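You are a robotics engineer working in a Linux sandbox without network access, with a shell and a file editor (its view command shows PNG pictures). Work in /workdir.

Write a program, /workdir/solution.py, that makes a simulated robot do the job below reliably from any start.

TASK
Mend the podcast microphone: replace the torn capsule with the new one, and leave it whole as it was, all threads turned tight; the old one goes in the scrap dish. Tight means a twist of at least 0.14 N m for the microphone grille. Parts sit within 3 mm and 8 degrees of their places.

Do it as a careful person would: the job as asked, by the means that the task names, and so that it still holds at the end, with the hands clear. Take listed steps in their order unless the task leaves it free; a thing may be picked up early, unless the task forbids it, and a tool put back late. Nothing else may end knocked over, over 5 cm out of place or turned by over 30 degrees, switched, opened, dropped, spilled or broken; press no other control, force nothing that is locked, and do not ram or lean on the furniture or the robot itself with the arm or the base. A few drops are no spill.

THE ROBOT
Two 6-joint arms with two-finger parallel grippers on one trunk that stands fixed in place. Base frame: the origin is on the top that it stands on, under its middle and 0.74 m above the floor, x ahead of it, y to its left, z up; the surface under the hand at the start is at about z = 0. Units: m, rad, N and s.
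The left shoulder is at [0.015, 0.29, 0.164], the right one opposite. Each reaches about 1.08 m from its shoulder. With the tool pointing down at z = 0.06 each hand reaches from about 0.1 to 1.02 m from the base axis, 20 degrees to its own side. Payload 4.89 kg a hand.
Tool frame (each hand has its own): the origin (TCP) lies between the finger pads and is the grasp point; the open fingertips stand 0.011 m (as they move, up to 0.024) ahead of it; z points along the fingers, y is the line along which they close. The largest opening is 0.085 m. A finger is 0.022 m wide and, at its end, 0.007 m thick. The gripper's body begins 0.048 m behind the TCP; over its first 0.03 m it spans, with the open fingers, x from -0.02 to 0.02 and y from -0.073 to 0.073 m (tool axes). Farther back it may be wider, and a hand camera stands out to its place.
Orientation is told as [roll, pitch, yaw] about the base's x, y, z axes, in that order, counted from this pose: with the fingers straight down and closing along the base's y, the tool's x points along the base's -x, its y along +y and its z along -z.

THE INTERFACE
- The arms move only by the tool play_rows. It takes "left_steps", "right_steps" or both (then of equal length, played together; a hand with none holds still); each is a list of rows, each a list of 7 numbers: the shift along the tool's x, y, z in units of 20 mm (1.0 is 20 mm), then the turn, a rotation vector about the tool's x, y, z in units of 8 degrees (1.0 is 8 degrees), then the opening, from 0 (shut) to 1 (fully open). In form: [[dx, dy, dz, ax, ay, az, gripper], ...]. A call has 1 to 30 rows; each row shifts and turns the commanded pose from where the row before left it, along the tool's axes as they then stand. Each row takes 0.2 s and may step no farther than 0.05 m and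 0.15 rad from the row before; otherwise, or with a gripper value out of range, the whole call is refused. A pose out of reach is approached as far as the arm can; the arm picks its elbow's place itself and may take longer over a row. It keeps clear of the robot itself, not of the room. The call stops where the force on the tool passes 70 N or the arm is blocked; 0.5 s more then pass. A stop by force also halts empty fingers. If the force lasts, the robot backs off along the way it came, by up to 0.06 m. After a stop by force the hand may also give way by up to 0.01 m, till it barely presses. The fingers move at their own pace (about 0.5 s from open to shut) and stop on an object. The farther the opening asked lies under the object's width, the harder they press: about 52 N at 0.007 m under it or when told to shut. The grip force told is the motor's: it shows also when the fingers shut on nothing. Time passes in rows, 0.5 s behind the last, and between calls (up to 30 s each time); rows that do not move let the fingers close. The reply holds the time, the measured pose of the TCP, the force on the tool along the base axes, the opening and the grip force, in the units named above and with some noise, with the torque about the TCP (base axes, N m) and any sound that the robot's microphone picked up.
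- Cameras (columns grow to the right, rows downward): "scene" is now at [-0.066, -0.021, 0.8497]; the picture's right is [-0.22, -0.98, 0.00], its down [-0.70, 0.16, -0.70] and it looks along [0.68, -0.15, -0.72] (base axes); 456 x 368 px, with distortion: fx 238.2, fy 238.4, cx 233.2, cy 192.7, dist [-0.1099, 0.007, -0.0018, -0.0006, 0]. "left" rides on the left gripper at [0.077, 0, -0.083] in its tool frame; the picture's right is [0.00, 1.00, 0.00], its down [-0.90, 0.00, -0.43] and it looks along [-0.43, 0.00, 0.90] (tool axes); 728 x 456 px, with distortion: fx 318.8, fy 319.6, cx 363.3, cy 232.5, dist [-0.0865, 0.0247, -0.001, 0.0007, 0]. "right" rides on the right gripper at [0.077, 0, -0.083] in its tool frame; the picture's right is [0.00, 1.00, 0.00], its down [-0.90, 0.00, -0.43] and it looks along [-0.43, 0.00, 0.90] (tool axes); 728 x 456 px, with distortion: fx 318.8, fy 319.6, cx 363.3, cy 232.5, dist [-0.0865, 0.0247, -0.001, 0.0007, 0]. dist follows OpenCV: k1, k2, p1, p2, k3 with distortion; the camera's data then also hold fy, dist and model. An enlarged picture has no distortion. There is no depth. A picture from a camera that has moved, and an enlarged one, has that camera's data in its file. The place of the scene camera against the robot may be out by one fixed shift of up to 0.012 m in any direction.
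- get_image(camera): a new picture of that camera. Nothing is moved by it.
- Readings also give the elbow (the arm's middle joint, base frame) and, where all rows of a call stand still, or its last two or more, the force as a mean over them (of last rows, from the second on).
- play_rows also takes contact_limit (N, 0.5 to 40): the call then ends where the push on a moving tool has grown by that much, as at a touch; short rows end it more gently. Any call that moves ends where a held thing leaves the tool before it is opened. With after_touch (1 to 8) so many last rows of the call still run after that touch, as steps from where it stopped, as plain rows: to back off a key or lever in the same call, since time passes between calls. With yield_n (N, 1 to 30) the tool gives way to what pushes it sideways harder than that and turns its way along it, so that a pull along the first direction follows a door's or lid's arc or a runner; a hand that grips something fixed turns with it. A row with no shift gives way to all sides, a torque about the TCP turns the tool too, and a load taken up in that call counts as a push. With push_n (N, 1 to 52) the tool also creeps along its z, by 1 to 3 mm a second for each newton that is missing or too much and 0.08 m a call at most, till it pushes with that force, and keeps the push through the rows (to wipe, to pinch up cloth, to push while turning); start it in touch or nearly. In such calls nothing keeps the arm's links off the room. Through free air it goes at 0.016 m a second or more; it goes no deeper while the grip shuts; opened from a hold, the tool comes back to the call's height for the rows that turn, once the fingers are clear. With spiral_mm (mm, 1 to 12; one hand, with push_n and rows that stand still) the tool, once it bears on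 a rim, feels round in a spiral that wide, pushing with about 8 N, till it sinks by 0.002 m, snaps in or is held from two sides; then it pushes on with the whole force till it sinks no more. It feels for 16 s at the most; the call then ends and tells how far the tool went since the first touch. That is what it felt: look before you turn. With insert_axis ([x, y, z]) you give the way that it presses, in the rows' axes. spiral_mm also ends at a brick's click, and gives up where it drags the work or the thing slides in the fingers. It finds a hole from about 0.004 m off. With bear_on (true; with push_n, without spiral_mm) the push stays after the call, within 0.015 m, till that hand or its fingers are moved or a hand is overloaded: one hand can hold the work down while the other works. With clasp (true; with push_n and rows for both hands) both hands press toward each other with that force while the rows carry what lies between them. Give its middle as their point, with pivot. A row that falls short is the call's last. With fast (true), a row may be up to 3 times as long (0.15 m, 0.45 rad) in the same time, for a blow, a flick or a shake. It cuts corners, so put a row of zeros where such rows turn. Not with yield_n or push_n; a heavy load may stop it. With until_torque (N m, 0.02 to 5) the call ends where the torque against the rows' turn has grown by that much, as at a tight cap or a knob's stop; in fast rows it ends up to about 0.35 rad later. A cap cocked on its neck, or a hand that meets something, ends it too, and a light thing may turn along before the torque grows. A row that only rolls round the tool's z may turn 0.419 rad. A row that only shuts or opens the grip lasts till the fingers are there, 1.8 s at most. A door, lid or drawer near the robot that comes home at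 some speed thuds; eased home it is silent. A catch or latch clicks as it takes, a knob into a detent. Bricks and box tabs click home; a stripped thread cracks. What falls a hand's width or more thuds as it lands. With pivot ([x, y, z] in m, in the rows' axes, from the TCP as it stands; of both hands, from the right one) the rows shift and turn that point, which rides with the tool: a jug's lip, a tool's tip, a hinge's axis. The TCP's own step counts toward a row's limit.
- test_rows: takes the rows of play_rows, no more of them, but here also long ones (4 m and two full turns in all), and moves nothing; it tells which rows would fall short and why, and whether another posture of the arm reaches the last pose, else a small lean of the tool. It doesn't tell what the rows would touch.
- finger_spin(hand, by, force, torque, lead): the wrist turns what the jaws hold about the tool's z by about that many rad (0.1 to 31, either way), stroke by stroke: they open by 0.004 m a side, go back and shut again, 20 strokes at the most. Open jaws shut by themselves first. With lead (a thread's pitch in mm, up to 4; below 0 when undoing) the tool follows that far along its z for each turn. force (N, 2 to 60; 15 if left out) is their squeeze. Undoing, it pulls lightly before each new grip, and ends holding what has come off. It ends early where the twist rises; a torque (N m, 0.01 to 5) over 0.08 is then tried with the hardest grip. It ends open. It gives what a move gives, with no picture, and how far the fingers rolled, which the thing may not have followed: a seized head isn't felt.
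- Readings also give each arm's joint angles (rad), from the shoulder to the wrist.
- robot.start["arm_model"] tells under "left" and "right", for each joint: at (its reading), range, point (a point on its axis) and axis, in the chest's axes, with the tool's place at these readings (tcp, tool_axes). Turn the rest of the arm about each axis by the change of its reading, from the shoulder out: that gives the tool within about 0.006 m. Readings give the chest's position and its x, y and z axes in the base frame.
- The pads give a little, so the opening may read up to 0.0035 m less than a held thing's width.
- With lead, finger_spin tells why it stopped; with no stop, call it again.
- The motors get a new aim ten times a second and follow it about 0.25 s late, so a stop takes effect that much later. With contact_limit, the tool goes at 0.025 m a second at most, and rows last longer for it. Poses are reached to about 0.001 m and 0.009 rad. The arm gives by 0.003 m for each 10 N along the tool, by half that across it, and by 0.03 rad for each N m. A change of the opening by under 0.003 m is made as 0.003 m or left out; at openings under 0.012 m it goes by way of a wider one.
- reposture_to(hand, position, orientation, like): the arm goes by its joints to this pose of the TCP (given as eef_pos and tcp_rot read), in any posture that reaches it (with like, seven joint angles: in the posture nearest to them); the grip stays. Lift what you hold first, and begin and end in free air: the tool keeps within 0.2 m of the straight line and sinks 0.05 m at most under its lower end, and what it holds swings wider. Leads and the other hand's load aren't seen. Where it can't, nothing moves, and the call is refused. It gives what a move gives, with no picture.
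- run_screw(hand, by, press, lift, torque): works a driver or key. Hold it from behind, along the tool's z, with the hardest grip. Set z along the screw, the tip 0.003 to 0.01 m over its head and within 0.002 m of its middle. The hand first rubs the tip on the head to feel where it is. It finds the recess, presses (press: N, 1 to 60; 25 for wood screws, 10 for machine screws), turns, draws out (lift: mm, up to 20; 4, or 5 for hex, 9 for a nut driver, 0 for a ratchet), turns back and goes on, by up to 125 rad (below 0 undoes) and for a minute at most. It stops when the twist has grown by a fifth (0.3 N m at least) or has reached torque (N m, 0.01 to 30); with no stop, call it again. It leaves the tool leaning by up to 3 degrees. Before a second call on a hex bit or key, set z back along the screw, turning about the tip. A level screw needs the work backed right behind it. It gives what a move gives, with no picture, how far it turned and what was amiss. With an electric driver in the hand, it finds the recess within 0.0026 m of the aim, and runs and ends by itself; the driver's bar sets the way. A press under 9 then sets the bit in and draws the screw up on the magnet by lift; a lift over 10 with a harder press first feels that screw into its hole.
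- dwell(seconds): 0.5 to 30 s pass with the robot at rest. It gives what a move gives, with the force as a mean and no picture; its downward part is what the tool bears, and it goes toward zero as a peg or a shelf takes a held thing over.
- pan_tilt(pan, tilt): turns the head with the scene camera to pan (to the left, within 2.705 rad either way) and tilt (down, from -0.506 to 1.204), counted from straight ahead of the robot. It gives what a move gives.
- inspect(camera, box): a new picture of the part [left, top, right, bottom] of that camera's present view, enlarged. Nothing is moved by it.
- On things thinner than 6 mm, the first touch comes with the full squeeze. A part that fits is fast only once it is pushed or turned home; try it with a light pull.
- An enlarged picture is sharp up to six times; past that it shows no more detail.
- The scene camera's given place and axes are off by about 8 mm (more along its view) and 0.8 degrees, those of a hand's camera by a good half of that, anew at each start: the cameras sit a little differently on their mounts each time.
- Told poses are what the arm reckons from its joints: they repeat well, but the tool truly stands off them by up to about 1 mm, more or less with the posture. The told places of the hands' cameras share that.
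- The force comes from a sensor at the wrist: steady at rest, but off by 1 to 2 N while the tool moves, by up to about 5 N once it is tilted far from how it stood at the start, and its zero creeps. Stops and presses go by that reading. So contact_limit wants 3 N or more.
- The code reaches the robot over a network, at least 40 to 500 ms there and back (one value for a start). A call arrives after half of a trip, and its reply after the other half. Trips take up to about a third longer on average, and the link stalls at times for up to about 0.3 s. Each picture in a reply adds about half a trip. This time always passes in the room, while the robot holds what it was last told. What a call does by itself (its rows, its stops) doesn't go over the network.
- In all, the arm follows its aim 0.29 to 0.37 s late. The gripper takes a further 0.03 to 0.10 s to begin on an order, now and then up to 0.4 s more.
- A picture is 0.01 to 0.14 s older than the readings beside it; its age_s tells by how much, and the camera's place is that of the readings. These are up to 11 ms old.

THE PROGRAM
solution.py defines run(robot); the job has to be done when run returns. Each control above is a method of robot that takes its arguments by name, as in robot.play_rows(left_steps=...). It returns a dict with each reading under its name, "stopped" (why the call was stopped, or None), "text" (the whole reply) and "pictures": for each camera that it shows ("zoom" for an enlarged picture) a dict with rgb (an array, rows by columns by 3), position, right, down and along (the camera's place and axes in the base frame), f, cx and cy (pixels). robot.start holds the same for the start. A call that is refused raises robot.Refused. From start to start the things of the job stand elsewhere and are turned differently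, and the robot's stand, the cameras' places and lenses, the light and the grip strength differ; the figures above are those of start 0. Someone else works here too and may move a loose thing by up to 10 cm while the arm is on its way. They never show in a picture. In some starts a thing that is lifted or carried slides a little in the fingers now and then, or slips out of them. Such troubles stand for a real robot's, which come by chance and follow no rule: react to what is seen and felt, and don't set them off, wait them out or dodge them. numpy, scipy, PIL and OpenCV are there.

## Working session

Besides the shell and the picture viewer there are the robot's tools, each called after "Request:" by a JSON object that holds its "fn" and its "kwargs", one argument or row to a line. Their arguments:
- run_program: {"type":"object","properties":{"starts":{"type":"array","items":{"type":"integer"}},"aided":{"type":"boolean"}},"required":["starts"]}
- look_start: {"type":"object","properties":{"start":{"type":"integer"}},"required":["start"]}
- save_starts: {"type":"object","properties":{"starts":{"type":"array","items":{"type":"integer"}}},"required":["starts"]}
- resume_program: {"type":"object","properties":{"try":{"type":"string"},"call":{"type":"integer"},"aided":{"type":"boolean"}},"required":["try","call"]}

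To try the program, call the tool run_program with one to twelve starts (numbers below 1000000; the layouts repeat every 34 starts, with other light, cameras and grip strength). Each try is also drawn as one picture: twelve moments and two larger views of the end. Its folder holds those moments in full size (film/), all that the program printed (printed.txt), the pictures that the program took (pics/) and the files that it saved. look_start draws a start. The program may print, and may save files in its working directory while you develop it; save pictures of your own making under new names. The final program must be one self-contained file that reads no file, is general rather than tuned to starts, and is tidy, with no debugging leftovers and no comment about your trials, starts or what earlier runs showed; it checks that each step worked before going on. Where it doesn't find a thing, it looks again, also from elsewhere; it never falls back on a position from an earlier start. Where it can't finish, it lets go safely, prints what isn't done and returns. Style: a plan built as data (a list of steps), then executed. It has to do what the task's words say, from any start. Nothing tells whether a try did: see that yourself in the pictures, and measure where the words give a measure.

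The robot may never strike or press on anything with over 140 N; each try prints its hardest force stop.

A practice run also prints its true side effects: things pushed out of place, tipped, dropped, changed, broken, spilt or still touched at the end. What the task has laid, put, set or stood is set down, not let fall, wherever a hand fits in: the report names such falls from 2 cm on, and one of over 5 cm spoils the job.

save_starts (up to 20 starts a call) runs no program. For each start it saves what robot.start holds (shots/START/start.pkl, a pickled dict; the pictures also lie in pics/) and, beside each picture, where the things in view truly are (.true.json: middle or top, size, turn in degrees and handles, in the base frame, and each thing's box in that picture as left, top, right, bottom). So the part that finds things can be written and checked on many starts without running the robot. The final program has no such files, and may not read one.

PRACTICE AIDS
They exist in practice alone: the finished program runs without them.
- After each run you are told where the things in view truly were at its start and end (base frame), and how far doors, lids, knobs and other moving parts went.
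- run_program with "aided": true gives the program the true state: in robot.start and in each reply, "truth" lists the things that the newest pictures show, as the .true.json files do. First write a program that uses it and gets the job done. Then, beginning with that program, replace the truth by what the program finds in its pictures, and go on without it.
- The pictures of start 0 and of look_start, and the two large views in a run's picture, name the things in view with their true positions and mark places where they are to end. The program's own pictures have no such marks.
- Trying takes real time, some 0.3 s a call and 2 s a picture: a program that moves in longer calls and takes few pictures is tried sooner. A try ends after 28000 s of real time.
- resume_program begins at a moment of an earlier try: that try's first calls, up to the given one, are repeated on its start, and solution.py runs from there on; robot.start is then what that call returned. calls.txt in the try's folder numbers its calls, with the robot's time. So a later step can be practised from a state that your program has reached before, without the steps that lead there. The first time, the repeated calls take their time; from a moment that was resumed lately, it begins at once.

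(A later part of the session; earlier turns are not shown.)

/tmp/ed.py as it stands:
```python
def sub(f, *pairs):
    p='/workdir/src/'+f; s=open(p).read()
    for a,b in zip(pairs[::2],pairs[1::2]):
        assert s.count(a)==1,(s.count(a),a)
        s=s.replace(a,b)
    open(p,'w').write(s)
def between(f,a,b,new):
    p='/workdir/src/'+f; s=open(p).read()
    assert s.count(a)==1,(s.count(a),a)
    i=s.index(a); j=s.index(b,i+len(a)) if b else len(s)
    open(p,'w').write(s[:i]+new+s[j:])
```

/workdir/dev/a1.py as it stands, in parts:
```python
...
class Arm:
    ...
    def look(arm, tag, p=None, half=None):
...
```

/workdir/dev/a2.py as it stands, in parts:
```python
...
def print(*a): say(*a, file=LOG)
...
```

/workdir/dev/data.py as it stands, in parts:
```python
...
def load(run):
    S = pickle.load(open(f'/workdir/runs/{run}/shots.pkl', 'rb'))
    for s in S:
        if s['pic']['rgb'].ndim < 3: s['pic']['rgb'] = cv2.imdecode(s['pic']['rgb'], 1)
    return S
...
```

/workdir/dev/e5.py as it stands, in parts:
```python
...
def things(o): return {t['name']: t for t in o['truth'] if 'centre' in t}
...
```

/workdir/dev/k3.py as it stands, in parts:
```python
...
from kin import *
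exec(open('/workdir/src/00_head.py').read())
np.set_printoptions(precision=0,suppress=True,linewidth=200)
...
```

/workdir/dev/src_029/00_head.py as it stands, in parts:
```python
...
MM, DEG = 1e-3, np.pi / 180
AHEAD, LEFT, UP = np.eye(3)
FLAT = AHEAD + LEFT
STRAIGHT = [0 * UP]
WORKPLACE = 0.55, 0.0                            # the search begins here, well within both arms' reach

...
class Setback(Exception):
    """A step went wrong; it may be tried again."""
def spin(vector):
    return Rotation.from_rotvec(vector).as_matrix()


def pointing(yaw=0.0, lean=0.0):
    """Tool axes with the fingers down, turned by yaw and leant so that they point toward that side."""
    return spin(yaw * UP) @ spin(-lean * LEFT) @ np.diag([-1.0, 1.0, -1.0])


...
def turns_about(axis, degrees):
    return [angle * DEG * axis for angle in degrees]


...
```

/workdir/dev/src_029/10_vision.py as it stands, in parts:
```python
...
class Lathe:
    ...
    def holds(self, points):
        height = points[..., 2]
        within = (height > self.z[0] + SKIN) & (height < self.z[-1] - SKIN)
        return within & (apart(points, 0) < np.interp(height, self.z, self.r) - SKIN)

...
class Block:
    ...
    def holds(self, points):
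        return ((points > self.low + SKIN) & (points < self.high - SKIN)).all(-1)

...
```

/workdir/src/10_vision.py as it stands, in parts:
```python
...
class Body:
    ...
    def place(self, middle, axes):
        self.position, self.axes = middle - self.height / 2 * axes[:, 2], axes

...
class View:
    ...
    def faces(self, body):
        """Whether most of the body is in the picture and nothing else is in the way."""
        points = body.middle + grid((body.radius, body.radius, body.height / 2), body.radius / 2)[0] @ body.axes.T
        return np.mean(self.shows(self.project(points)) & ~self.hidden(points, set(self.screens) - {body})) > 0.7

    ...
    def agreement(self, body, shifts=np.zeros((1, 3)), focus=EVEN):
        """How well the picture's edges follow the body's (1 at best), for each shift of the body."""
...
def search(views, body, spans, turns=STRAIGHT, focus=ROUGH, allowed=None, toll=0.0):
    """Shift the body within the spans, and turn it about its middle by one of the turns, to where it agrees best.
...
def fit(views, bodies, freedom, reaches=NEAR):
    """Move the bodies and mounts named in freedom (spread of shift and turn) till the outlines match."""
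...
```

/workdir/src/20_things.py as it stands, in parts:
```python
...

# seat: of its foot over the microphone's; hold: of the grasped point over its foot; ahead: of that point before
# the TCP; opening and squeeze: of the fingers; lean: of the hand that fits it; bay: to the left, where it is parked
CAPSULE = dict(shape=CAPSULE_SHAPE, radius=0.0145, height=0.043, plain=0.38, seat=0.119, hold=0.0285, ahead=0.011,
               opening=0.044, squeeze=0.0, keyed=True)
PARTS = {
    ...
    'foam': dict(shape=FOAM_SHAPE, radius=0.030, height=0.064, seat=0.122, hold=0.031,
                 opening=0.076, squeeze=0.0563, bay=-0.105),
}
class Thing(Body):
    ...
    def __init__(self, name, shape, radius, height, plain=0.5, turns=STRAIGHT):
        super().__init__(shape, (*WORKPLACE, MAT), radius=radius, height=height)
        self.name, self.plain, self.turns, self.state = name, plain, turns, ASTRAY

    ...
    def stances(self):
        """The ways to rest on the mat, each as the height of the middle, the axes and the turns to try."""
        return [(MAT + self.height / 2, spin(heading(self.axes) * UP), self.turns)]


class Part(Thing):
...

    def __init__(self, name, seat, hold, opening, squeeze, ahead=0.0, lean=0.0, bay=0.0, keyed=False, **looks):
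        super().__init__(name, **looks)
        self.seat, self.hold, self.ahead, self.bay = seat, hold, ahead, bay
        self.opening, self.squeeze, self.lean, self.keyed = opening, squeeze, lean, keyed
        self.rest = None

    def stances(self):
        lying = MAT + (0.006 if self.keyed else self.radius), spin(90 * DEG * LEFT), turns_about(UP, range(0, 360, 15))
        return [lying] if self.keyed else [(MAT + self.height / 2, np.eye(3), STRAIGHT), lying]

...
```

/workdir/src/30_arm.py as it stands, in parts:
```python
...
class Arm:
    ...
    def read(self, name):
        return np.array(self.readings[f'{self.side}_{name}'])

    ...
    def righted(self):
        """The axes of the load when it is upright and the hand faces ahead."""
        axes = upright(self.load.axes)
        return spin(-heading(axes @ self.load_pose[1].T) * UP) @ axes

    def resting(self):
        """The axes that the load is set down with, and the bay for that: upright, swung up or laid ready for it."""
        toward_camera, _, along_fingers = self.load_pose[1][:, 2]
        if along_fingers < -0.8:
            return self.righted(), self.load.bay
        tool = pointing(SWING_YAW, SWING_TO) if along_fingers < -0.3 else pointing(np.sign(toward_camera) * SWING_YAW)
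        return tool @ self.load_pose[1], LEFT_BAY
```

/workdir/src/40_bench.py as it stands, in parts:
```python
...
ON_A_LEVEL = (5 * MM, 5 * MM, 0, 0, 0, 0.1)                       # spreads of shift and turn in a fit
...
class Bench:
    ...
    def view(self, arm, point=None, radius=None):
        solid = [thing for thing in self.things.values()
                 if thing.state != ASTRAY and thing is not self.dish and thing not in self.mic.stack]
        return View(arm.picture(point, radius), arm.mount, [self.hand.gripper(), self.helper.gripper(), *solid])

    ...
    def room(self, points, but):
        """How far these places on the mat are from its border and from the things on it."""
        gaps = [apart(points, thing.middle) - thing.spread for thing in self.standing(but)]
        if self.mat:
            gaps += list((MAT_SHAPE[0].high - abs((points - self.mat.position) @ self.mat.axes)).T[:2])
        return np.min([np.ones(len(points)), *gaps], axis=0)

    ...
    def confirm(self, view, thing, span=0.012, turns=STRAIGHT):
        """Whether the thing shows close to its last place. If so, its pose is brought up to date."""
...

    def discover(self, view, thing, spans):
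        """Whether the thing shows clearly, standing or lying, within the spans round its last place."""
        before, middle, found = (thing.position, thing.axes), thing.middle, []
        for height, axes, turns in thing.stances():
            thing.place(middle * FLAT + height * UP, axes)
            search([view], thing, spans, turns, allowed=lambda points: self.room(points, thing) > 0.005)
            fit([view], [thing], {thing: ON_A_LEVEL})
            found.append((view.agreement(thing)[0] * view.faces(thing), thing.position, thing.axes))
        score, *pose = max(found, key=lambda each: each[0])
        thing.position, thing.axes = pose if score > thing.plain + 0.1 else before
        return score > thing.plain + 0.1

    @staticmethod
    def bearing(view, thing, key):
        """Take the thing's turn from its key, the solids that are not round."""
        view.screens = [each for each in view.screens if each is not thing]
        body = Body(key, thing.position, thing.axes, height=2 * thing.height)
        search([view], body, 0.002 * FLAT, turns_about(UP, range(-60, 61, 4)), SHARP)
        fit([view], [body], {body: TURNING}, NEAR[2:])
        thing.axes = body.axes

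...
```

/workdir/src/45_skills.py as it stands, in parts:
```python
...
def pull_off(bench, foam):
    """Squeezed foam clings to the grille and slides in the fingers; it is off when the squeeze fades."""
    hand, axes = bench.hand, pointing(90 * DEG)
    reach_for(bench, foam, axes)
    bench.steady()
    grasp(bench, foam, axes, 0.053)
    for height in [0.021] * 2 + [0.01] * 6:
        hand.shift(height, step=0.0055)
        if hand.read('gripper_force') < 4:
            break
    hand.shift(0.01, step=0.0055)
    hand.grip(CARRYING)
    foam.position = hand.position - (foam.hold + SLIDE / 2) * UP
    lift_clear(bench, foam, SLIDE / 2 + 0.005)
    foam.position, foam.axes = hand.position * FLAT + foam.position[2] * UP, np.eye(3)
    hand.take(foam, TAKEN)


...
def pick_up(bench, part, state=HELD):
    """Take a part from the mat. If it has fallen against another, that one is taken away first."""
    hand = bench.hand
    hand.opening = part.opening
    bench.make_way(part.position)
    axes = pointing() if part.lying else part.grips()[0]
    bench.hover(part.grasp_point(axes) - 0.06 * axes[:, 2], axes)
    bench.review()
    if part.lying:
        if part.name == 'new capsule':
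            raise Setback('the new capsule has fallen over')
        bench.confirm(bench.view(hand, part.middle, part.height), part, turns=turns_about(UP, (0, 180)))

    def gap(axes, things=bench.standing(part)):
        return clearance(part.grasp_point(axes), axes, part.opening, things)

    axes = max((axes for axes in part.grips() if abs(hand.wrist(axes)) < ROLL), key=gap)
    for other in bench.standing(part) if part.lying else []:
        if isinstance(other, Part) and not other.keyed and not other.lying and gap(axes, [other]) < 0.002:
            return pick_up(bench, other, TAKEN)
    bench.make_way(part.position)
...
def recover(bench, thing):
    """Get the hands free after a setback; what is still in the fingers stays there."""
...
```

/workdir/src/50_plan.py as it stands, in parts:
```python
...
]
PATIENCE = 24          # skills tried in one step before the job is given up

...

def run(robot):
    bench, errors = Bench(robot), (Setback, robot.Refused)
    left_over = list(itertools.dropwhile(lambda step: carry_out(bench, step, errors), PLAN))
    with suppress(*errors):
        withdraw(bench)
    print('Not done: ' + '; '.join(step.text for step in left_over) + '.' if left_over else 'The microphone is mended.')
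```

```bash
cd /workdir; cp dev/solution_029.py solution.py; cat dev/rp.sh; python3 - <<'E'
import pickle,numpy as np
for n in (100,108):
    s,c=pickle.load(open(f'runs/035_start{n}/rec.pkl','rb'))
    for i,(nm,k,r) in enumerate(c,1):
        if nm=='play_rows' and r['stopped'] and 'force' in r['stopped'] and 'limit' not in r['stopped']:
            print(n,i,r['time'],r['right_eef_pos'],r['right_gripper_width'],r['stopped'][:110])
E
timeout 560 sh -c 'for n in 101 125; do python3 dev/replay.py 035_start$n & done; wait'; grep -v "^   \." /tmp/log_035_start125.txt | awk '/KNOCKED/{f++} f==1' | cut -c1-150
```

```text
#!/bin/bash
cd /workdir; ls runs | grep "^$1" | OMP_NUM_THREADS=1 OPENBLAS_NUM_THREADS=1 xargs -P2 -I{} python3 dev/replay.py {} $2
100 58 117.6 [0.4431, -0.1209, 0.0536] 0.046 stopped in row 7 (right hand): the force on the tool changed by as much as was asked; the commanded pose now l
100 113 228.8 [0.4433, -0.0215, 0.0512] 0.0472 stopped in row 7 (right hand): the force on the tool changed by as much as was asked; the commanded pose now l
100 131 263.8 [0.4428, 0.1299, 0.0474] 0.0382 stopped in row 7 (right hand): the force on the tool changed by as much as was asked; the commanded pose now l
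100 162 326.6 [0.4421, 0.1432, 0.042] 0.0374 stopped in row 7 (right hand): the force on the tool changed by as much as was asked; the commanded pose now l
100 182 364.6 [0.4425, 0.1242, 0.0606] 0.0374 stopped in row 7 (right hand): the force on the tool changed by as much as was asked; the commanded pose now l
100 200 397.9 [0.4428, 0.1286, 0.0488] 0.0374 stopped in row 7 (right hand): the force on the tool changed by as much as was asked; the commanded pose now l
100 239 467.5 [0.4434, 0.1299, 0.0479] 0.0374 stopped in row 7 (right hand): the force on the tool changed by as much as was asked; the commanded pose now l
100 269 521.9 [0.5887, -0.0148, 0.1664] 0.0378 stopped in row 11 (right hand): the force on the tool changed by as much as was asked; the commanded pose now 
108 55 94.0 [0.4439, -0.219, 0.046] 0.0448 stopped in row 7 (right hand): the force on the tool changed by as much as was asked; the commanded pose now l
108 108 184.6 [0.4435, -0.1186, 0.0492] 0.0471 stopped in row 7 (right hand): the force on the tool changed by as much as was asked; the commanded pose now l
108 127 213.9 [0.4434, 0.0303, 0.0481] 0.0384 stopped in row 7 (right hand): the force on the tool changed by as much as was asked; the commanded pose now l
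108 156 263.9 [0.4446, 0.0435, 0.0411] 0.0376 stopped in row 7 (right hand): the force on the tool changed by as much as was asked; the commanded pose now l
108 177 295.8 [0.4447, 0.0263, 0.062] 0.0376 stopped in row 7 (right hand): the force on the tool changed by as much as was asked; the commanded pose now l
108 196 323.5 [0.4441, 0.0298, 0.0478] 0.0376 stopped in row 7 (right hand): the force on the tool changed by as much as was asked; the commanded pose now l
108 234 382.9 [0.4447, 0.0429, 0.041] 0.038 stopped in row 7 (right hand): the force on the tool changed by as much as was asked; the commanded pose now l
108 255 414.9 [0.4453, 0.0268, 0.0614] 0.0376 stopped in row 7 (right hand): the force on the tool changed by as much as was asked; the commanded pose now l
108 275 444.2 [0.4443, 0.0293, 0.0491] 0.038 stopped in row 7 (right hand): the force on the tool changed by as much as was asked; the commanded pose now l
108 305 487.2 [0.5899, -0.1149, 0.1667] 0.038 stopped in row 11 (right hand): the force on the tool changed by as much as was asked; the commanded pose now 
108 342 542.6 [0.444, 0.0398, 0.0465] 0.0464 stopped in row 7 (right hand): the force on the tool changed by as much as was asked; the commanded pose now l
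108 363 574.0 [0.4438, 0.0244, 0.0688] 0.0467 stopped in row 7 (right hand): the force on the tool changed by as much as was asked; the commanded pose now l
108 384 604.4 [0.4428, -0.1117, 0.0549] 0.0467 stopped in row 7 (right hand): the force on the tool changed by as much as was asked; the commanded pose now l
!! KNOCKED pop screen ([-119.0, 180.0, 19.0], 90)
== pick_up pop screen t239.2
  > confirm ov[25] pop screen ag [0.11] err [-35.9 -25.5   6.0] yaw -0.4/53 tilt 0.0/90
  > discover ov[26] pop screen ag [0.5] err [-2.0  6.1  6.0] yaw 0.0/53 tilt 0.0/90
  > discover ov[27] pop screen ag [0.52] err [ 2.6  3.9 -0.0] yaw -132.7/53 tilt 90.0/90
  > confirm ov[28] grille ag [0.64] err [-0.3  1.3 -0.0] yaw -176.8/-19 tilt 0.0/0
  > confirm ov[29] foam ag [0.78] err [ 0.4  2.1 -0.0] yaw -90.4/-101 tilt 0.0/0
  > confirm ov[30] dish ag [0.76] err [ 1.5  6.5 -0.0] yaw 1.6/0 tilt 0.0/0
  > confirm ov[31] pop screen ag [0.14] err [-31.4 -28.5   6.0] yaw -0.4/53 tilt 0.0/90
!! Setback in the step "get": the pop screen is not where it was.
== seek pop screen t254.3
  > discover ov[32] pop screen ag [0.5] err [2.4 0.7 6.0] yaw -0.0/53 tilt 0.0/90
  > discover ov[33] pop screen ag [0.53] err [-1.0  6.2 -0.0] yaw -121.5/53 tilt 90.0/90
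  > discover ov[34] pop screen ag [0.56] err [ 175.8 -132.0    6.0] yaw -0.0/53 tilt 0.0/90
  > discover ov[35] pop screen ag [0.67] err [-3.0  3.0 -0.0] yaw 57.9/53 tilt 90.0/90
== pick_up pop screen t266.1
  > confirm ov[36] pop screen ag [0.73] err [-0.6  1.2 -0.0] yaw 54.6/53 tilt 90.0/90
  > confirm ov[37] grille ag [0.66] err [ 0.4  1.1 -0.0] yaw -176.8/-19 tilt 0.0/0
  > confirm ov[38] dish ag [0.74] err [-2.8  2.4 -0.0] yaw 0.9/0 tilt 0.0/0
  > confirm ov[39] pop screen ag [0.87] err [-0.5  1.4 -0.0] yaw 53.7/53 tilt 90.0/90
  > confirm ov[40] pop screen ag [0.87] err [-0.4  1.3 -0.0] yaw 53.8/53 tilt 90.0/90
== park pop screen t288.4
  > confirm ov[41] pop screen ag [0.88] err [0.0 1.8 0.2] yaw 90.9/-270 tilt 90.4/90
== pick_up pop screen t303.4
  > confirm ov[42] pop screen ag [0.76] err [-0.1  1.5  0.2] yaw 90.7/-270 tilt 90.4/90
  > confirm ov[43] grille ag [0.66] err [-0.0  1.0 -0.0] yaw -176.8/-19 tilt 0.0/0
  > confirm ov[44] foam ag [0.79] err [ 1.2  2.1 -0.0] yaw -90.4/-101 tilt 0.0/0
  > confirm ov[45] dish ag [0.76] err [ 0.8  7.7 -0.0] yaw 3.4/0 tilt 0.0/0
  > confirm ov[46] pop screen ag [0.92] err [0.0 1.6 0.2] yaw 90.8/-270 tilt 90.4/90
  > confirm ov[47] pop screen ag [0.9] err [-0.2  1.1  0.2] yaw 90.5/-270 tilt 90.4/90
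== park pop screen t321.6
  > confirm ov[48] pop screen ag [0.93] err [-0.5  0.8  0.0] yaw 89.7/34 tilt 0.0/0
== pick_up pop screen t332.9
  > confirm ov[49] pop screen ag [0.86] err [-0.0  1.0  0.0] yaw 89.7/34 tilt 0.0/0
  > confirm ov[50] grille ag [0.57] err [-0.2  0.9 -0.0] yaw -176.8/-19 tilt 0.0/0
  > confirm ov[51] foam ag [0.79] err [ 0.7  2.0 -0.0] yaw -90.4/-101 tilt 0.0/0
  > confirm ov[52] dish ag [0.72] err [ 0.4  9.1 -0.0] yaw 3.0/0 tilt 0.0/0
  > confirm ov[53] pop screen ag [0.88] err [-0.3  0.9  0.0] yaw 89.7/34 tilt 0.0/0
!!    -> True 110 s, tilt 0
== park pop screen t349.4
  > confirm ov[54] grille ag [0.56] err [-0.6  1.6 -0.0] yaw -176.8/-19 tilt 0.0/0
  > confirm ov[55] foam ag [0.79] err [ 0.7  2.4 -0.0] yaw -90.4/-101 tilt 0.0/0
  > confirm ov[56] dish ag [0.72] err [-0.6  8.0 -0.0] yaw 4.1/0 tilt 0.0/0
  > confirm ov[57] pop screen ag [0.89] err [-0.4  1.3 -0.0] yaw 89.8/34 tilt 0.0/0
```

```bash
cd /workdir; python3 - <<'E'
import pickle,numpy as np
for n in (100,101,102,108,116,125):
    s,c=pickle.load(open(f'runs/035_start{n}/rec.pkl','rb'))
    for i,(nm,k,r) in enumerate(c,1):
        if nm=='play_rows' and r['stopped'] and 'was asked' not in r['stopped']:
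            print(n,i,r['time'],r['right_eef_pos'],r['right_gripper_width'],r['stopped'][:110])
E
grep -n "== p\|KNOCK" /tmp/log_035_start101.txt | sed -n 4,40p | tr '\n' ';' | cut -c1-1500; echo; awk '/KNOCKED/{f++} f==4' /tmp/log_035_start101.txt | grep -v "confirm ov" | cut -c1-140 | head -75
```

```text
100 44 92.8 [0.5891, -0.0149, 0.2342] 0.0534 stopped in row 2 (right hand): the held thing left the tool; the commanded pose is now the measured one
100 221 432.6 [0.4124, -0.0282, 0.0994] 0.0 stopped in row 2 (right hand): the force on the tool passed its limit at 78 N (the readings are from after the
101 42 81.6 [0.5905, -0.0147, 0.2341] 0.0465 stopped in row 1 (right hand): the held thing left the tool; the commanded pose is now the measured one
101 505 845.1 [0.4543, -0.1211, 0.0472] 0.0567 stopped in row 7 (right hand): the held thing left the tool; the commanded pose is now the measured one
108 396 620.1 [0.4504, -0.1954, 0.0974] 0.0 stopped in row 1 (right hand): the force on the tool passed its limit at 70 N (the readings are from after the
116 43 86.9 [0.5392, -0.064, 0.2333] 0.0535 stopped in row 2 (right hand): the held thing left the tool; the commanded pose is now the measured one
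125:== park pop screen t217.2;145:!! KNOCKED pop screen ([-103.0, 137.0, 19.0], 90);146:== pick_up pop screen t247.2;164:== park pop screen t270.0;176:== pick_up pop screen t291.7;192:== park pop screen t313.3;201:== pick_up pop screen t326.2;216:== park pop screen t343.8;235:!! KNOCKED pop screen ([-140.0, 90.0, 19.0], 90);236:== pick_up pop screen t367.8;252:== park pop screen t386.3;263:== pick_up pop screen t405.1;279:== park pop screen t427.2;287:== pick_up pop screen t439.1;302:== park pop screen t456.6;313:== pick_up pop screen t468.1;327:== put_on pop screen t483.4;358:!! KNOCKED grille ([-184.0, 29.0, 24.0], 90);359:== pick_up grille t536.8;376:== park grille t554.3;387:== pick_up grille t571.3;401:== park grille t591.8;410:== pick_up grille t605.0;425:== park grille t624.2;443:!! KNOCKED grille ([-106.0, -34.0, 24.0], 90);444:== pick_up grille t648.5;464:== park foam t669.7;476:== pick_up grille t685.1;492:== park grille t704.0;503:== pick_up grille t722.5;518:== park grille t744.3;527:== pick_up grille t757.4;541:== park grille t774.8;571:!! KNOCKED foam ([-228.0, -119.0, 32.0], 0);572:== pick_up foam t819.7;586:== park foam t833.8;

!! KNOCKED grille ([-106.0, -34.0, 24.0], 90)
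== pick_up grille t648.5
   . #381 t649.7 r n2 [0.4448, -0.0108, 0.2283] [-0.002, 0.002, 0.003] F [-0.6, -0.4, 1.5] Tz 0.01 w 0.0621 g 0.0  
   . #382 t650.9 r n2 [0.4449, -0.0107, 0.2273] [-0.002, 0.002, 0.003] F [-0.7, -0.2, 1.2] Tz 0.02 w 0.0621 g 0.1  
  > discover ov[112] grille ag [0.4] err [-2.4  1.6  9.0] yaw -0.0/-45 tilt 0.0/90
  > discover ov[113] grille ag [0.72] err [-2.2  0.3  0.0] yaw -45.6/-45 tilt 90.0/90
   . #385 t656.3 r n5 [0.4441, -0.1208, 0.2273] [0.0, 0.002, 0.004] F [-1.3, -0.9, 0.8] Tz -0.02 w 0.0759 g 0.1  
   . #386 t657.6 r n2 [0.443, -0.1205, 0.2285] [-0.002, 0.002, -0.005] F [-0.9, -0.3, 0.8] Tz -0.02 w 0.0759 g 0.0  
   . #388 t659.9 r n5 [0.4438, -0.1204, 0.2283] [-0.002, 0.002, 0.517] F [-1.2, -0.7, 1.1] Tz -0.01 w 0.0759 g 0.2  
   . #389 t661.1 r n2 [0.4438, -0.1204, 0.2283] [-0.002, 0.002, 0.524] F [-1.0, -0.5, 0.6] Tz -0.02 w 0.0759 g 0.0  
   . #390 t663.2 r n6 [0.4444, -0.1208, 0.1009] [-0.002, 0.004, 0.524] F [-0.9, -0.5, 0.6] Tz 0.0 w 0.0759 g 0.0  
   . #392 t667.2 r n13 [0.4443, -0.1207, 0.0415] [-0.002, 0.002, 0.524] F [-0.6, -0.4, 1.3] Tz -0.01 w 0.0759 g 0.0  
   . #393 t668.4 r n1 [0.4442, -0.1207, 0.0418] [0.007, -0.002, 0.524] F [-1.03, -0.35, 2.48] Tz -0.02 w 0.0564 g 1.6  
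   . #394 t669.7 r n2 [0.444, -0.1207, 0.0619] [0.007, -0.002, 0.524] F [-1.4, -0.6, 0.3] Tz -0.04 w 0.0567 g 1.4  
== park foam t669.7
   . #395 t671.9 r n7 [0.4438, -0.1209, 0.2504] [0.007, -0.002, 0.524] F [-1.3, -0.2, 0.2] Tz -0.02 w 0.0564 g 2.0  
   . #396 t673.7 r n5 [0.4444, -0.1625, 0.2502] [0.01, -0.003, 0.005] F [-1.8, -0.2, 0.5] Tz -0.02 w 0.0564 g 1.2  
   . #397 t675.0 r n2 [0.4444, -0.1625, 0.2501] [0.01, -0.003, -0.002] F [-0.7, 0.4, 1.1] Tz -0.02 w 0.0564 g 1.3  
   . #399 t677.6 r n7 [0.4435, -0.1615, 0.0719] [0.01, -0.003, -0.002] F [-1.0, 0.1, 0.5] Tz -0.01 w 0.0564 g 1.1  
   . #400 t678.9 r n2 [0.4446, -0.1627, 0.0719] [0.002, -0.003, -0.002] F [-1.0, -0.2, 0.9] Tz -0.01 w 0.0564 g 1.5  
   . #401 t681.0 r n7 [0.4444, -0.1621, 0.048] [0.002, -0.003, -0.002] F [-1.2, -1.0, 0.3] Tz -0.02 w 0.0567 g 1.9  row 7 (right hand): the 
   . #402 t682.5 r n3 [0.4447, -0.162, 0.0435] [0.002, -0.003, -0.002] F [-1.0, -0.7, 0.1] Tz -0.03 w 0.0567 g 1.8  row 3 (right hand): the 
   . #403 t683.7 r n1 [0.4446, -0.162, 0.0444] [0.002, -0.003, -0.002] F [-1.03, -0.66, 0.01] Tz -0.02 w 0.0852 g 0.0  
   . #404 t685.1 r n3 [0.4443, -0.1619, 0.1145] [0.003, 0.002, -0.001] F [-1.7, -0.3, 0.5] Tz -0.03 w 0.0852 g 0.1  
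== pick_up grille t685.1
   . #406 t687.3 r n4 [0.4449, -0.1621, 0.2285] [0.003, 0.0, -0.001] F [-1.4, -0.4, 0.2] Tz -0.03 w 0.0624 g 0.1  
   . #407 t689.1 r n5 [0.4915, -0.0589, 0.2291] [0.002, 0.002, -0.001] F [-1.4, -0.5, 0.5] Tz -0.01 w 0.0624 g 0.0  
   . #408 t690.4 r n2 [0.4916, -0.0588, 0.2282] [0.003, 0.002, -0.001] F [-1.3, -0.6, 0.2] Tz -0.02 w 0.0624 g 0.0  
   . #411 t694.1 r n7 [0.4917, -0.0588, 0.2281] [0.002, 0.002, -0.798] F [-1.5, -0.4, 0.5] Tz 0.0 w 0.0624 g 0.0  
   . #412 t695.3 r n2 [0.4906, -0.058, 0.2278] [0.002, 0.002, -0.796] F [-1.1, -0.7, 0.3] Tz -0.02 w 0.0624 g 0.0  
   . #413 t697.4 r n6 [0.491, -0.0587, 0.1058] [0.002, 0.002, -0.796] F [-1.0, -0.7, 1.2] Tz 0.0 w 0.0624 g 0.0  
   . #415 t701.4 r n13 [0.4909, -0.0586, 0.0458] [0.002, 0.002, -0.796] F [-1.1, -0.2, 1.4] Tz 0.01 w 0.0624 g 0.1  
   . #416 t702.8 r n1 [0.4908, -0.0587, 0.046] [-0.002, -0.003, -0.796] F [-1.11, -0.32, 1.22] Tz 0.02 w 0.0465 g 30.3  
   . #417 t704.0 r n2 [0.4908, -0.0587, 0.066] [-0.002, -0.005, -0.796] F [-0.9, -1.1, -0.3] Tz -0.04 w 0.0465 g 30.3  
== park grille t704.0
   . #418 t706.3 r n7 [0.4909, -0.0586, 0.2539] [-0.005, 0.0, -0.796] F [-1.3, -0.2, -0.8] Tz -0.01 w 0.0465 g 29.8  
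   . #419 t710.7 r n18 [0.4444, 0.1726, 0.2533] [-0.002, 0.002, 1.569] F [-1.2, -0.5, -0.1] Tz 0.0 w 0.0465 g 29.9  
   . #420 t712.0 r n2 [0.4445, 0.1725, 0.2541] [-0.002, 0.002, 1.569] F [-1.3, -0.8, -0.2] Tz 0.0 w 0.0465 g 30.0  
   . #422 t713.5 r n2 [0.4449, 0.1392, 0.254] [-0.002, 0.002, 1.569] F [-1.1, -0.1, 0.4] Tz 0.0 w 0.0465 g 29.6  
   . #423 t715.8 r n7 [0.4437, 0.1397, 0.0762] [-0.002, 0.002, 1.569] F [-1.7, -0.7, 0.1] Tz -0.01 w 0.0465 g 29.4  
   . #424 t717.0 r n2 [0.445, 0.1397, 0.0757] [0.007, 0.001, 1.578] F [-1.0, -0.3, -0.1] Tz -0.01 w 0.0465 g 29.8  
   . #425 t719.5 r n7 [0.445, 0.1389, 0.0456] [0.007, 0.001, 1.578] F [-1.3, -0.6, 1.2] Tz 0.0 w 0.0465 g 30.0  row 7 (right hand): the forc
   . #426 t721.1 r n1 [0.445, 0.1389, 0.0456] [0.007, 0.001, 1.578] F [-1.04, -0.66, 0.9] Tz 0.0 w 0.0717 g 0.2  
   . #427 t722.5 r n3 [0.4447, 0.1389, 0.1153] [0.007, 0.001, 1.578] F [-0.4, -0.2, 0.0] Tz -0.01 w 0.0717 g 0.1  
== pick_up grille t722.5
   . #429 t726.3 r n12 [0.4444, 0.1393, 0.2276] [0.004, -0.003, -0.005] F [-1.3, -0.6, 0.5] Tz -0.02 w 0.0615 g 0.1  
   . #430 t727.5 r n2 [0.4447, 0.1397, 0.229] [-0.003, 0.002, 0.004] F [-1.2, -0.8, 0.5] Tz -0.03 w 0.0615 g 0.0  
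   . #433 t732.9 r n17 [0.4445, 0.1811, 0.2279] [-0.005, -0.612, -1.566] F [0.2, -0.6, -0.6] Tz -0.03 w 0.0615 g 0.1  
   . #434 t734.1 r n2 [0.4451, 0.181, 0.2277] [0.005, -0.613, -1.571] F [-0.4, 0.0, -0.6] Tz 0.03 w 0.0615 g 0.1  
   . #435 t736.1 r n6 [0.4458, 0.1802, 0.0932] [0.005, -0.613, -1.571] F [0.0, -0.6, 0.5] Tz 0.01 w 0.0615 g 0.1  
   . #436 t737.4 r n2 [0.4448, 0.181, 0.0935] [-0.005, -0.613, -1.557] F [-0.6, 0.0, 0.3] Tz 0.05 w 0.0615 g 0.0  
   . #438 t741.2 r n12 [0.4452, 0.1462, 0.0437] [-0.005, -0.613, -1.557] F [-0.9, 0.3, -0.5] Tz 0.09 w 0.0615 g 0.1  
   . #439 t743.0 r n1 [0.4452, 0.1464, 0.0438] [-0.005, -0.613, -1.557] F [-0.55, 0.04, 0.08] Tz 0.07 w 0.0468 g 26.1  
   . #440 t744.3 r n2 [0.4454, 0.1467, 0.0642] [-0.005, -0.613, -1.557] F [0.2, -0.3, -1.6] Tz -0.01 w 0.0468 g 26.4  
== park grille t744.3
   . #441 t747.3 r n11 [0.4456, 0.1326, 0.2516] [0.003, 0.7, -1.566] F [-2.4, -1.4, 0.9] Tz -0.24 w 0.0468 g 26.2  
   . #442 t748.5 r n2 [0.4447, 0.1325, 0.2515] [-0.009, 0.698, -1.574] F [-1.9, -1.2, 0.8] Tz -0.22 w 0.0468 g 26.0  
   . #444 t751.1 r n7 [0.4443, 0.1238, 0.098] [-0.007, 0.698, -1.573] F [-1.9, -0.9, 1.8] Tz -0.18 w 0.0468 g 25.9  
   . #445 t752.3 r n2 [0.4451, 0.1241, 0.0979] [0.004, 0.698, -1.565] F [-1.4, -1.2, 2.2] Tz -0.13 w 0.0468 g 26.2  
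   . #446 t754.8 r n7 [0.4453, 0.124, 0.0682] [0.004, 0.7, -1.566] F [-2.1, -0.6, 3.0] Tz -0.19 w 0.0468 g 26.1  row 7 (right hand): the for
   . #447 t756.0 r n1 [0.4453, 0.124, 0.0682] [0.004, 0.7, -1.566] F [-2.23, -0.74, 2.8] Tz -0.21 w 0.072 g 0.0  
   . #448 t757.4 r n3 [0.445, 0.1242, 0.1383] [0.004, 0.7, -1.566] F [-2.5, -1.6, 1.7] Tz -0.23 w 0.072 g 0.0  
== pick_up grille t757.4
   . #450 t762.1 r n17 [0.4453, 0.12, 0.2281] [-0.003, -0.002, -0.005] F [-1.3, -0.4, 0.4] Tz -0.03 w 0.0621 g 0.0  
   . #451 t763.4 r n2 [0.4453, 0.12, 0.228] [-0.004, -0.002, 0.003] F [-1.6, 0.0, 0.1] Tz -0.01 w 0.0621 g 0.0  
   . #453 t765.2 r n2 [0.4453, 0.12, 0.228] [-0.004, -0.002, 0.003] F [-1.5, 0.1, 0.0] Tz -0.01 w 0.0621 g 0.0  
   . #454 t767.0 r n5 [0.445, 0.1205, 0.1139] [0.0, 0.003, 0.003] F [-1.0, -0.5, 2.0] Tz 0.01 w 0.0621 g 0.0  
   . #455 t768.3 r n2 [0.4451, 0.1192, 0.1137] [0.0, 0.002, 0.003] F [-1.3, -0.5, 1.7] Tz 0.0 w 0.0621 g 0.0  
   . #457 t772.3 r n13 [0.4452, 0.1195, 0.0541] [0.0, 0.002, 0.003] F [-0.7, -0.5, 1.1] Tz 0.01 w 0.0621 g 0.2  
   . #458 t773.5 r n1 [0.4451, 0.1194, 0.054] [0.0, 0.003, 0.003] F [-1.4, -0.4, 0.96] Tz 0.0 w 0.0468 g 30.2  
   . #459 t774.8 r n2 [0.4451, 0.1192, 0.0748] [0.0, 0.003, 0.003] F [-1.1, -0.6, -1.0] Tz 0.0 w 0.0468 g 30.3  
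!!    -> True 126 s, tilt 0
== park grille t774.8
   . #460 t777.0 r n7 [0.4448, 0.1197, 0.2624] [0.0, 0.003, 0.003] F [-0.3, -0.5, -0.2] Tz -0.02 w 0.0468 g 30.0  
   . #461 t779.0 r n6 [0.4424, -0.0225, 0.2623] [0.0, 0.003, 0.003] F [-1.8, 0.5, 0.1] Tz 0.0 w 0.0468 g 30.1  
```

```bash
cd /workdir; python3 - <<'E'
exec(open('/workdir/dev/ed.py').read())
between('40_bench.py','    def discover(self','    @staticmethod','''    def discover(self, view, thing, spans):
        """Whether the thing is within the spans round its last place. Each stance's best match gets a close look."""
        before, middle, found = (thing.position, thing.axes), thing.middle, []
        for height, axes, turns in thing.stances():
            thing.place(middle * FLAT + height * UP, axes)
            search([view], thing, spans, turns, allowed=lambda points: self.room(points, thing) > 0.005)
            fit([view], [thing], {thing: ON_A_LEVEL})
            close = self.view(self.hand, thing.middle, thing.radius + thing.height / 2)
            self.confirm(close, thing, 0.008, END_FOR_END if thing.lying else STRAIGHT)
            found.append((close.agreement(thing)[0] * view.faces(thing), thing.position, thing.axes))
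        score, *pose = max(found, key=lambda each: each[0])
        thing.position, thing.axes = pose if score > thing.plain + 0.1 else before
        return score > thing.plain + 0.1

''')
sub('00_head.py','STRAIGHT = [0 * UP]\n','STRAIGHT, END_FOR_END = [0 * UP], [0 * UP, np.pi * UP]\n')
sub('45_skills.py','''    if part.lying:
        if part.name == 'new capsule':
            raise Setback('the new capsule has fallen over')
        bench.confirm(bench.view(hand, part.middle, part.height), part, turns=turns_about(UP, (0, 180)))
''','''    if part.lying and part.name == 'new capsule':
        raise Setback('the new capsule has fallen over')
''',
"hand, axes = bench.hand, pointing(90 * DEG)\n","hand, axes = bench.hand, pointing(foam.yaw)\n")
sub('20_things.py',
'''# seat: of its foot over the microphone's; hold: of the grasped point over its foot; ahead: of that point before
# the TCP; opening and squeeze: of the fingers; lean: of the hand that fits it; bay: to the left, where it is parked
''','''# seat: of its foot over the microphone's; hold: of the grasped point over its foot; ahead: of that point before
# the TCP; opening and squeeze: of the fingers; yaw: of the hand that takes it off; lean: of the hand that fits it;
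# bay: how far to the left it is parked
''',
"opening=0.076, squeeze=0.0563, bay=-0.105),","opening=0.076, squeeze=0.0563, yaw=90 * DEG, bay=-0.105),",
'''    def __init__(self, name, seat, hold, opening, squeeze, ahead=0.0, lean=0.0, bay=0.0, keyed=False, **looks):
        super().__init__(name, **looks)
        self.seat, self.hold, self.ahead, self.bay = seat, hold, ahead, bay
        self.opening, self.squeeze, self.lean, self.keyed = opening, squeeze, lean, keyed
''','''    def __init__(self, name, seat, hold, opening, squeeze, ahead=0.0, yaw=0.0, lean=0.0, bay=0.0, keyed=False, **looks):
        super().__init__(name, **looks)
        self.seat, self.hold, self.ahead, self.bay, self.keyed = seat, hold, ahead, bay, keyed
        self.opening, self.squeeze, self.yaw, self.lean = opening, squeeze, yaw, lean
''')
sub('30_arm.py',"            return self.righted(), self.load.bay\n","            return spin(self.load.yaw * UP) @ self.righted(), self.load.bay\n")
between('50_plan.py','PATIENCE = 24','def run(robot)','''MOST_SKILLS, MOST_SETBACKS = 30, 10          # in one step, before the job is given up


def carry_out(bench, step, errors):
    """Work on the step's thing, or first on what the hand holds. Tells whether the goal was reached."""
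    setbacks = 0
    for _ in range(MOST_SKILLS):
        if bench.things[step.thing].state == step.goal or setbacks == MOST_SETBACKS:
            break
        thing = bench.hand.load or bench.things[step.thing]
        try:
            step.ways[thing.state](bench, thing)
        except errors as setback:
            setbacks += 1
            print(f'Setback in the step "{step.text}": {setback}.')
            with suppress(*errors):
                recover(bench, thing)
    return bench.things[step.thing].state == step.goal


''')
E
dev/build.sh; python3 dev/fake.py 2>&1 | tail -3 | cut -c1-200; dev/build.sh dev/rec.py
```

```text
1359 solution.py
Setback in the step "take off the foam": the helper has missed the microphone.
Not done: take off the foam; take off the grille; take off the pop screen; scrap the torn capsule; plug in the new capsule; put on the pop screen; screw on the grille; put on the foam.
108
1379 solution.py
```

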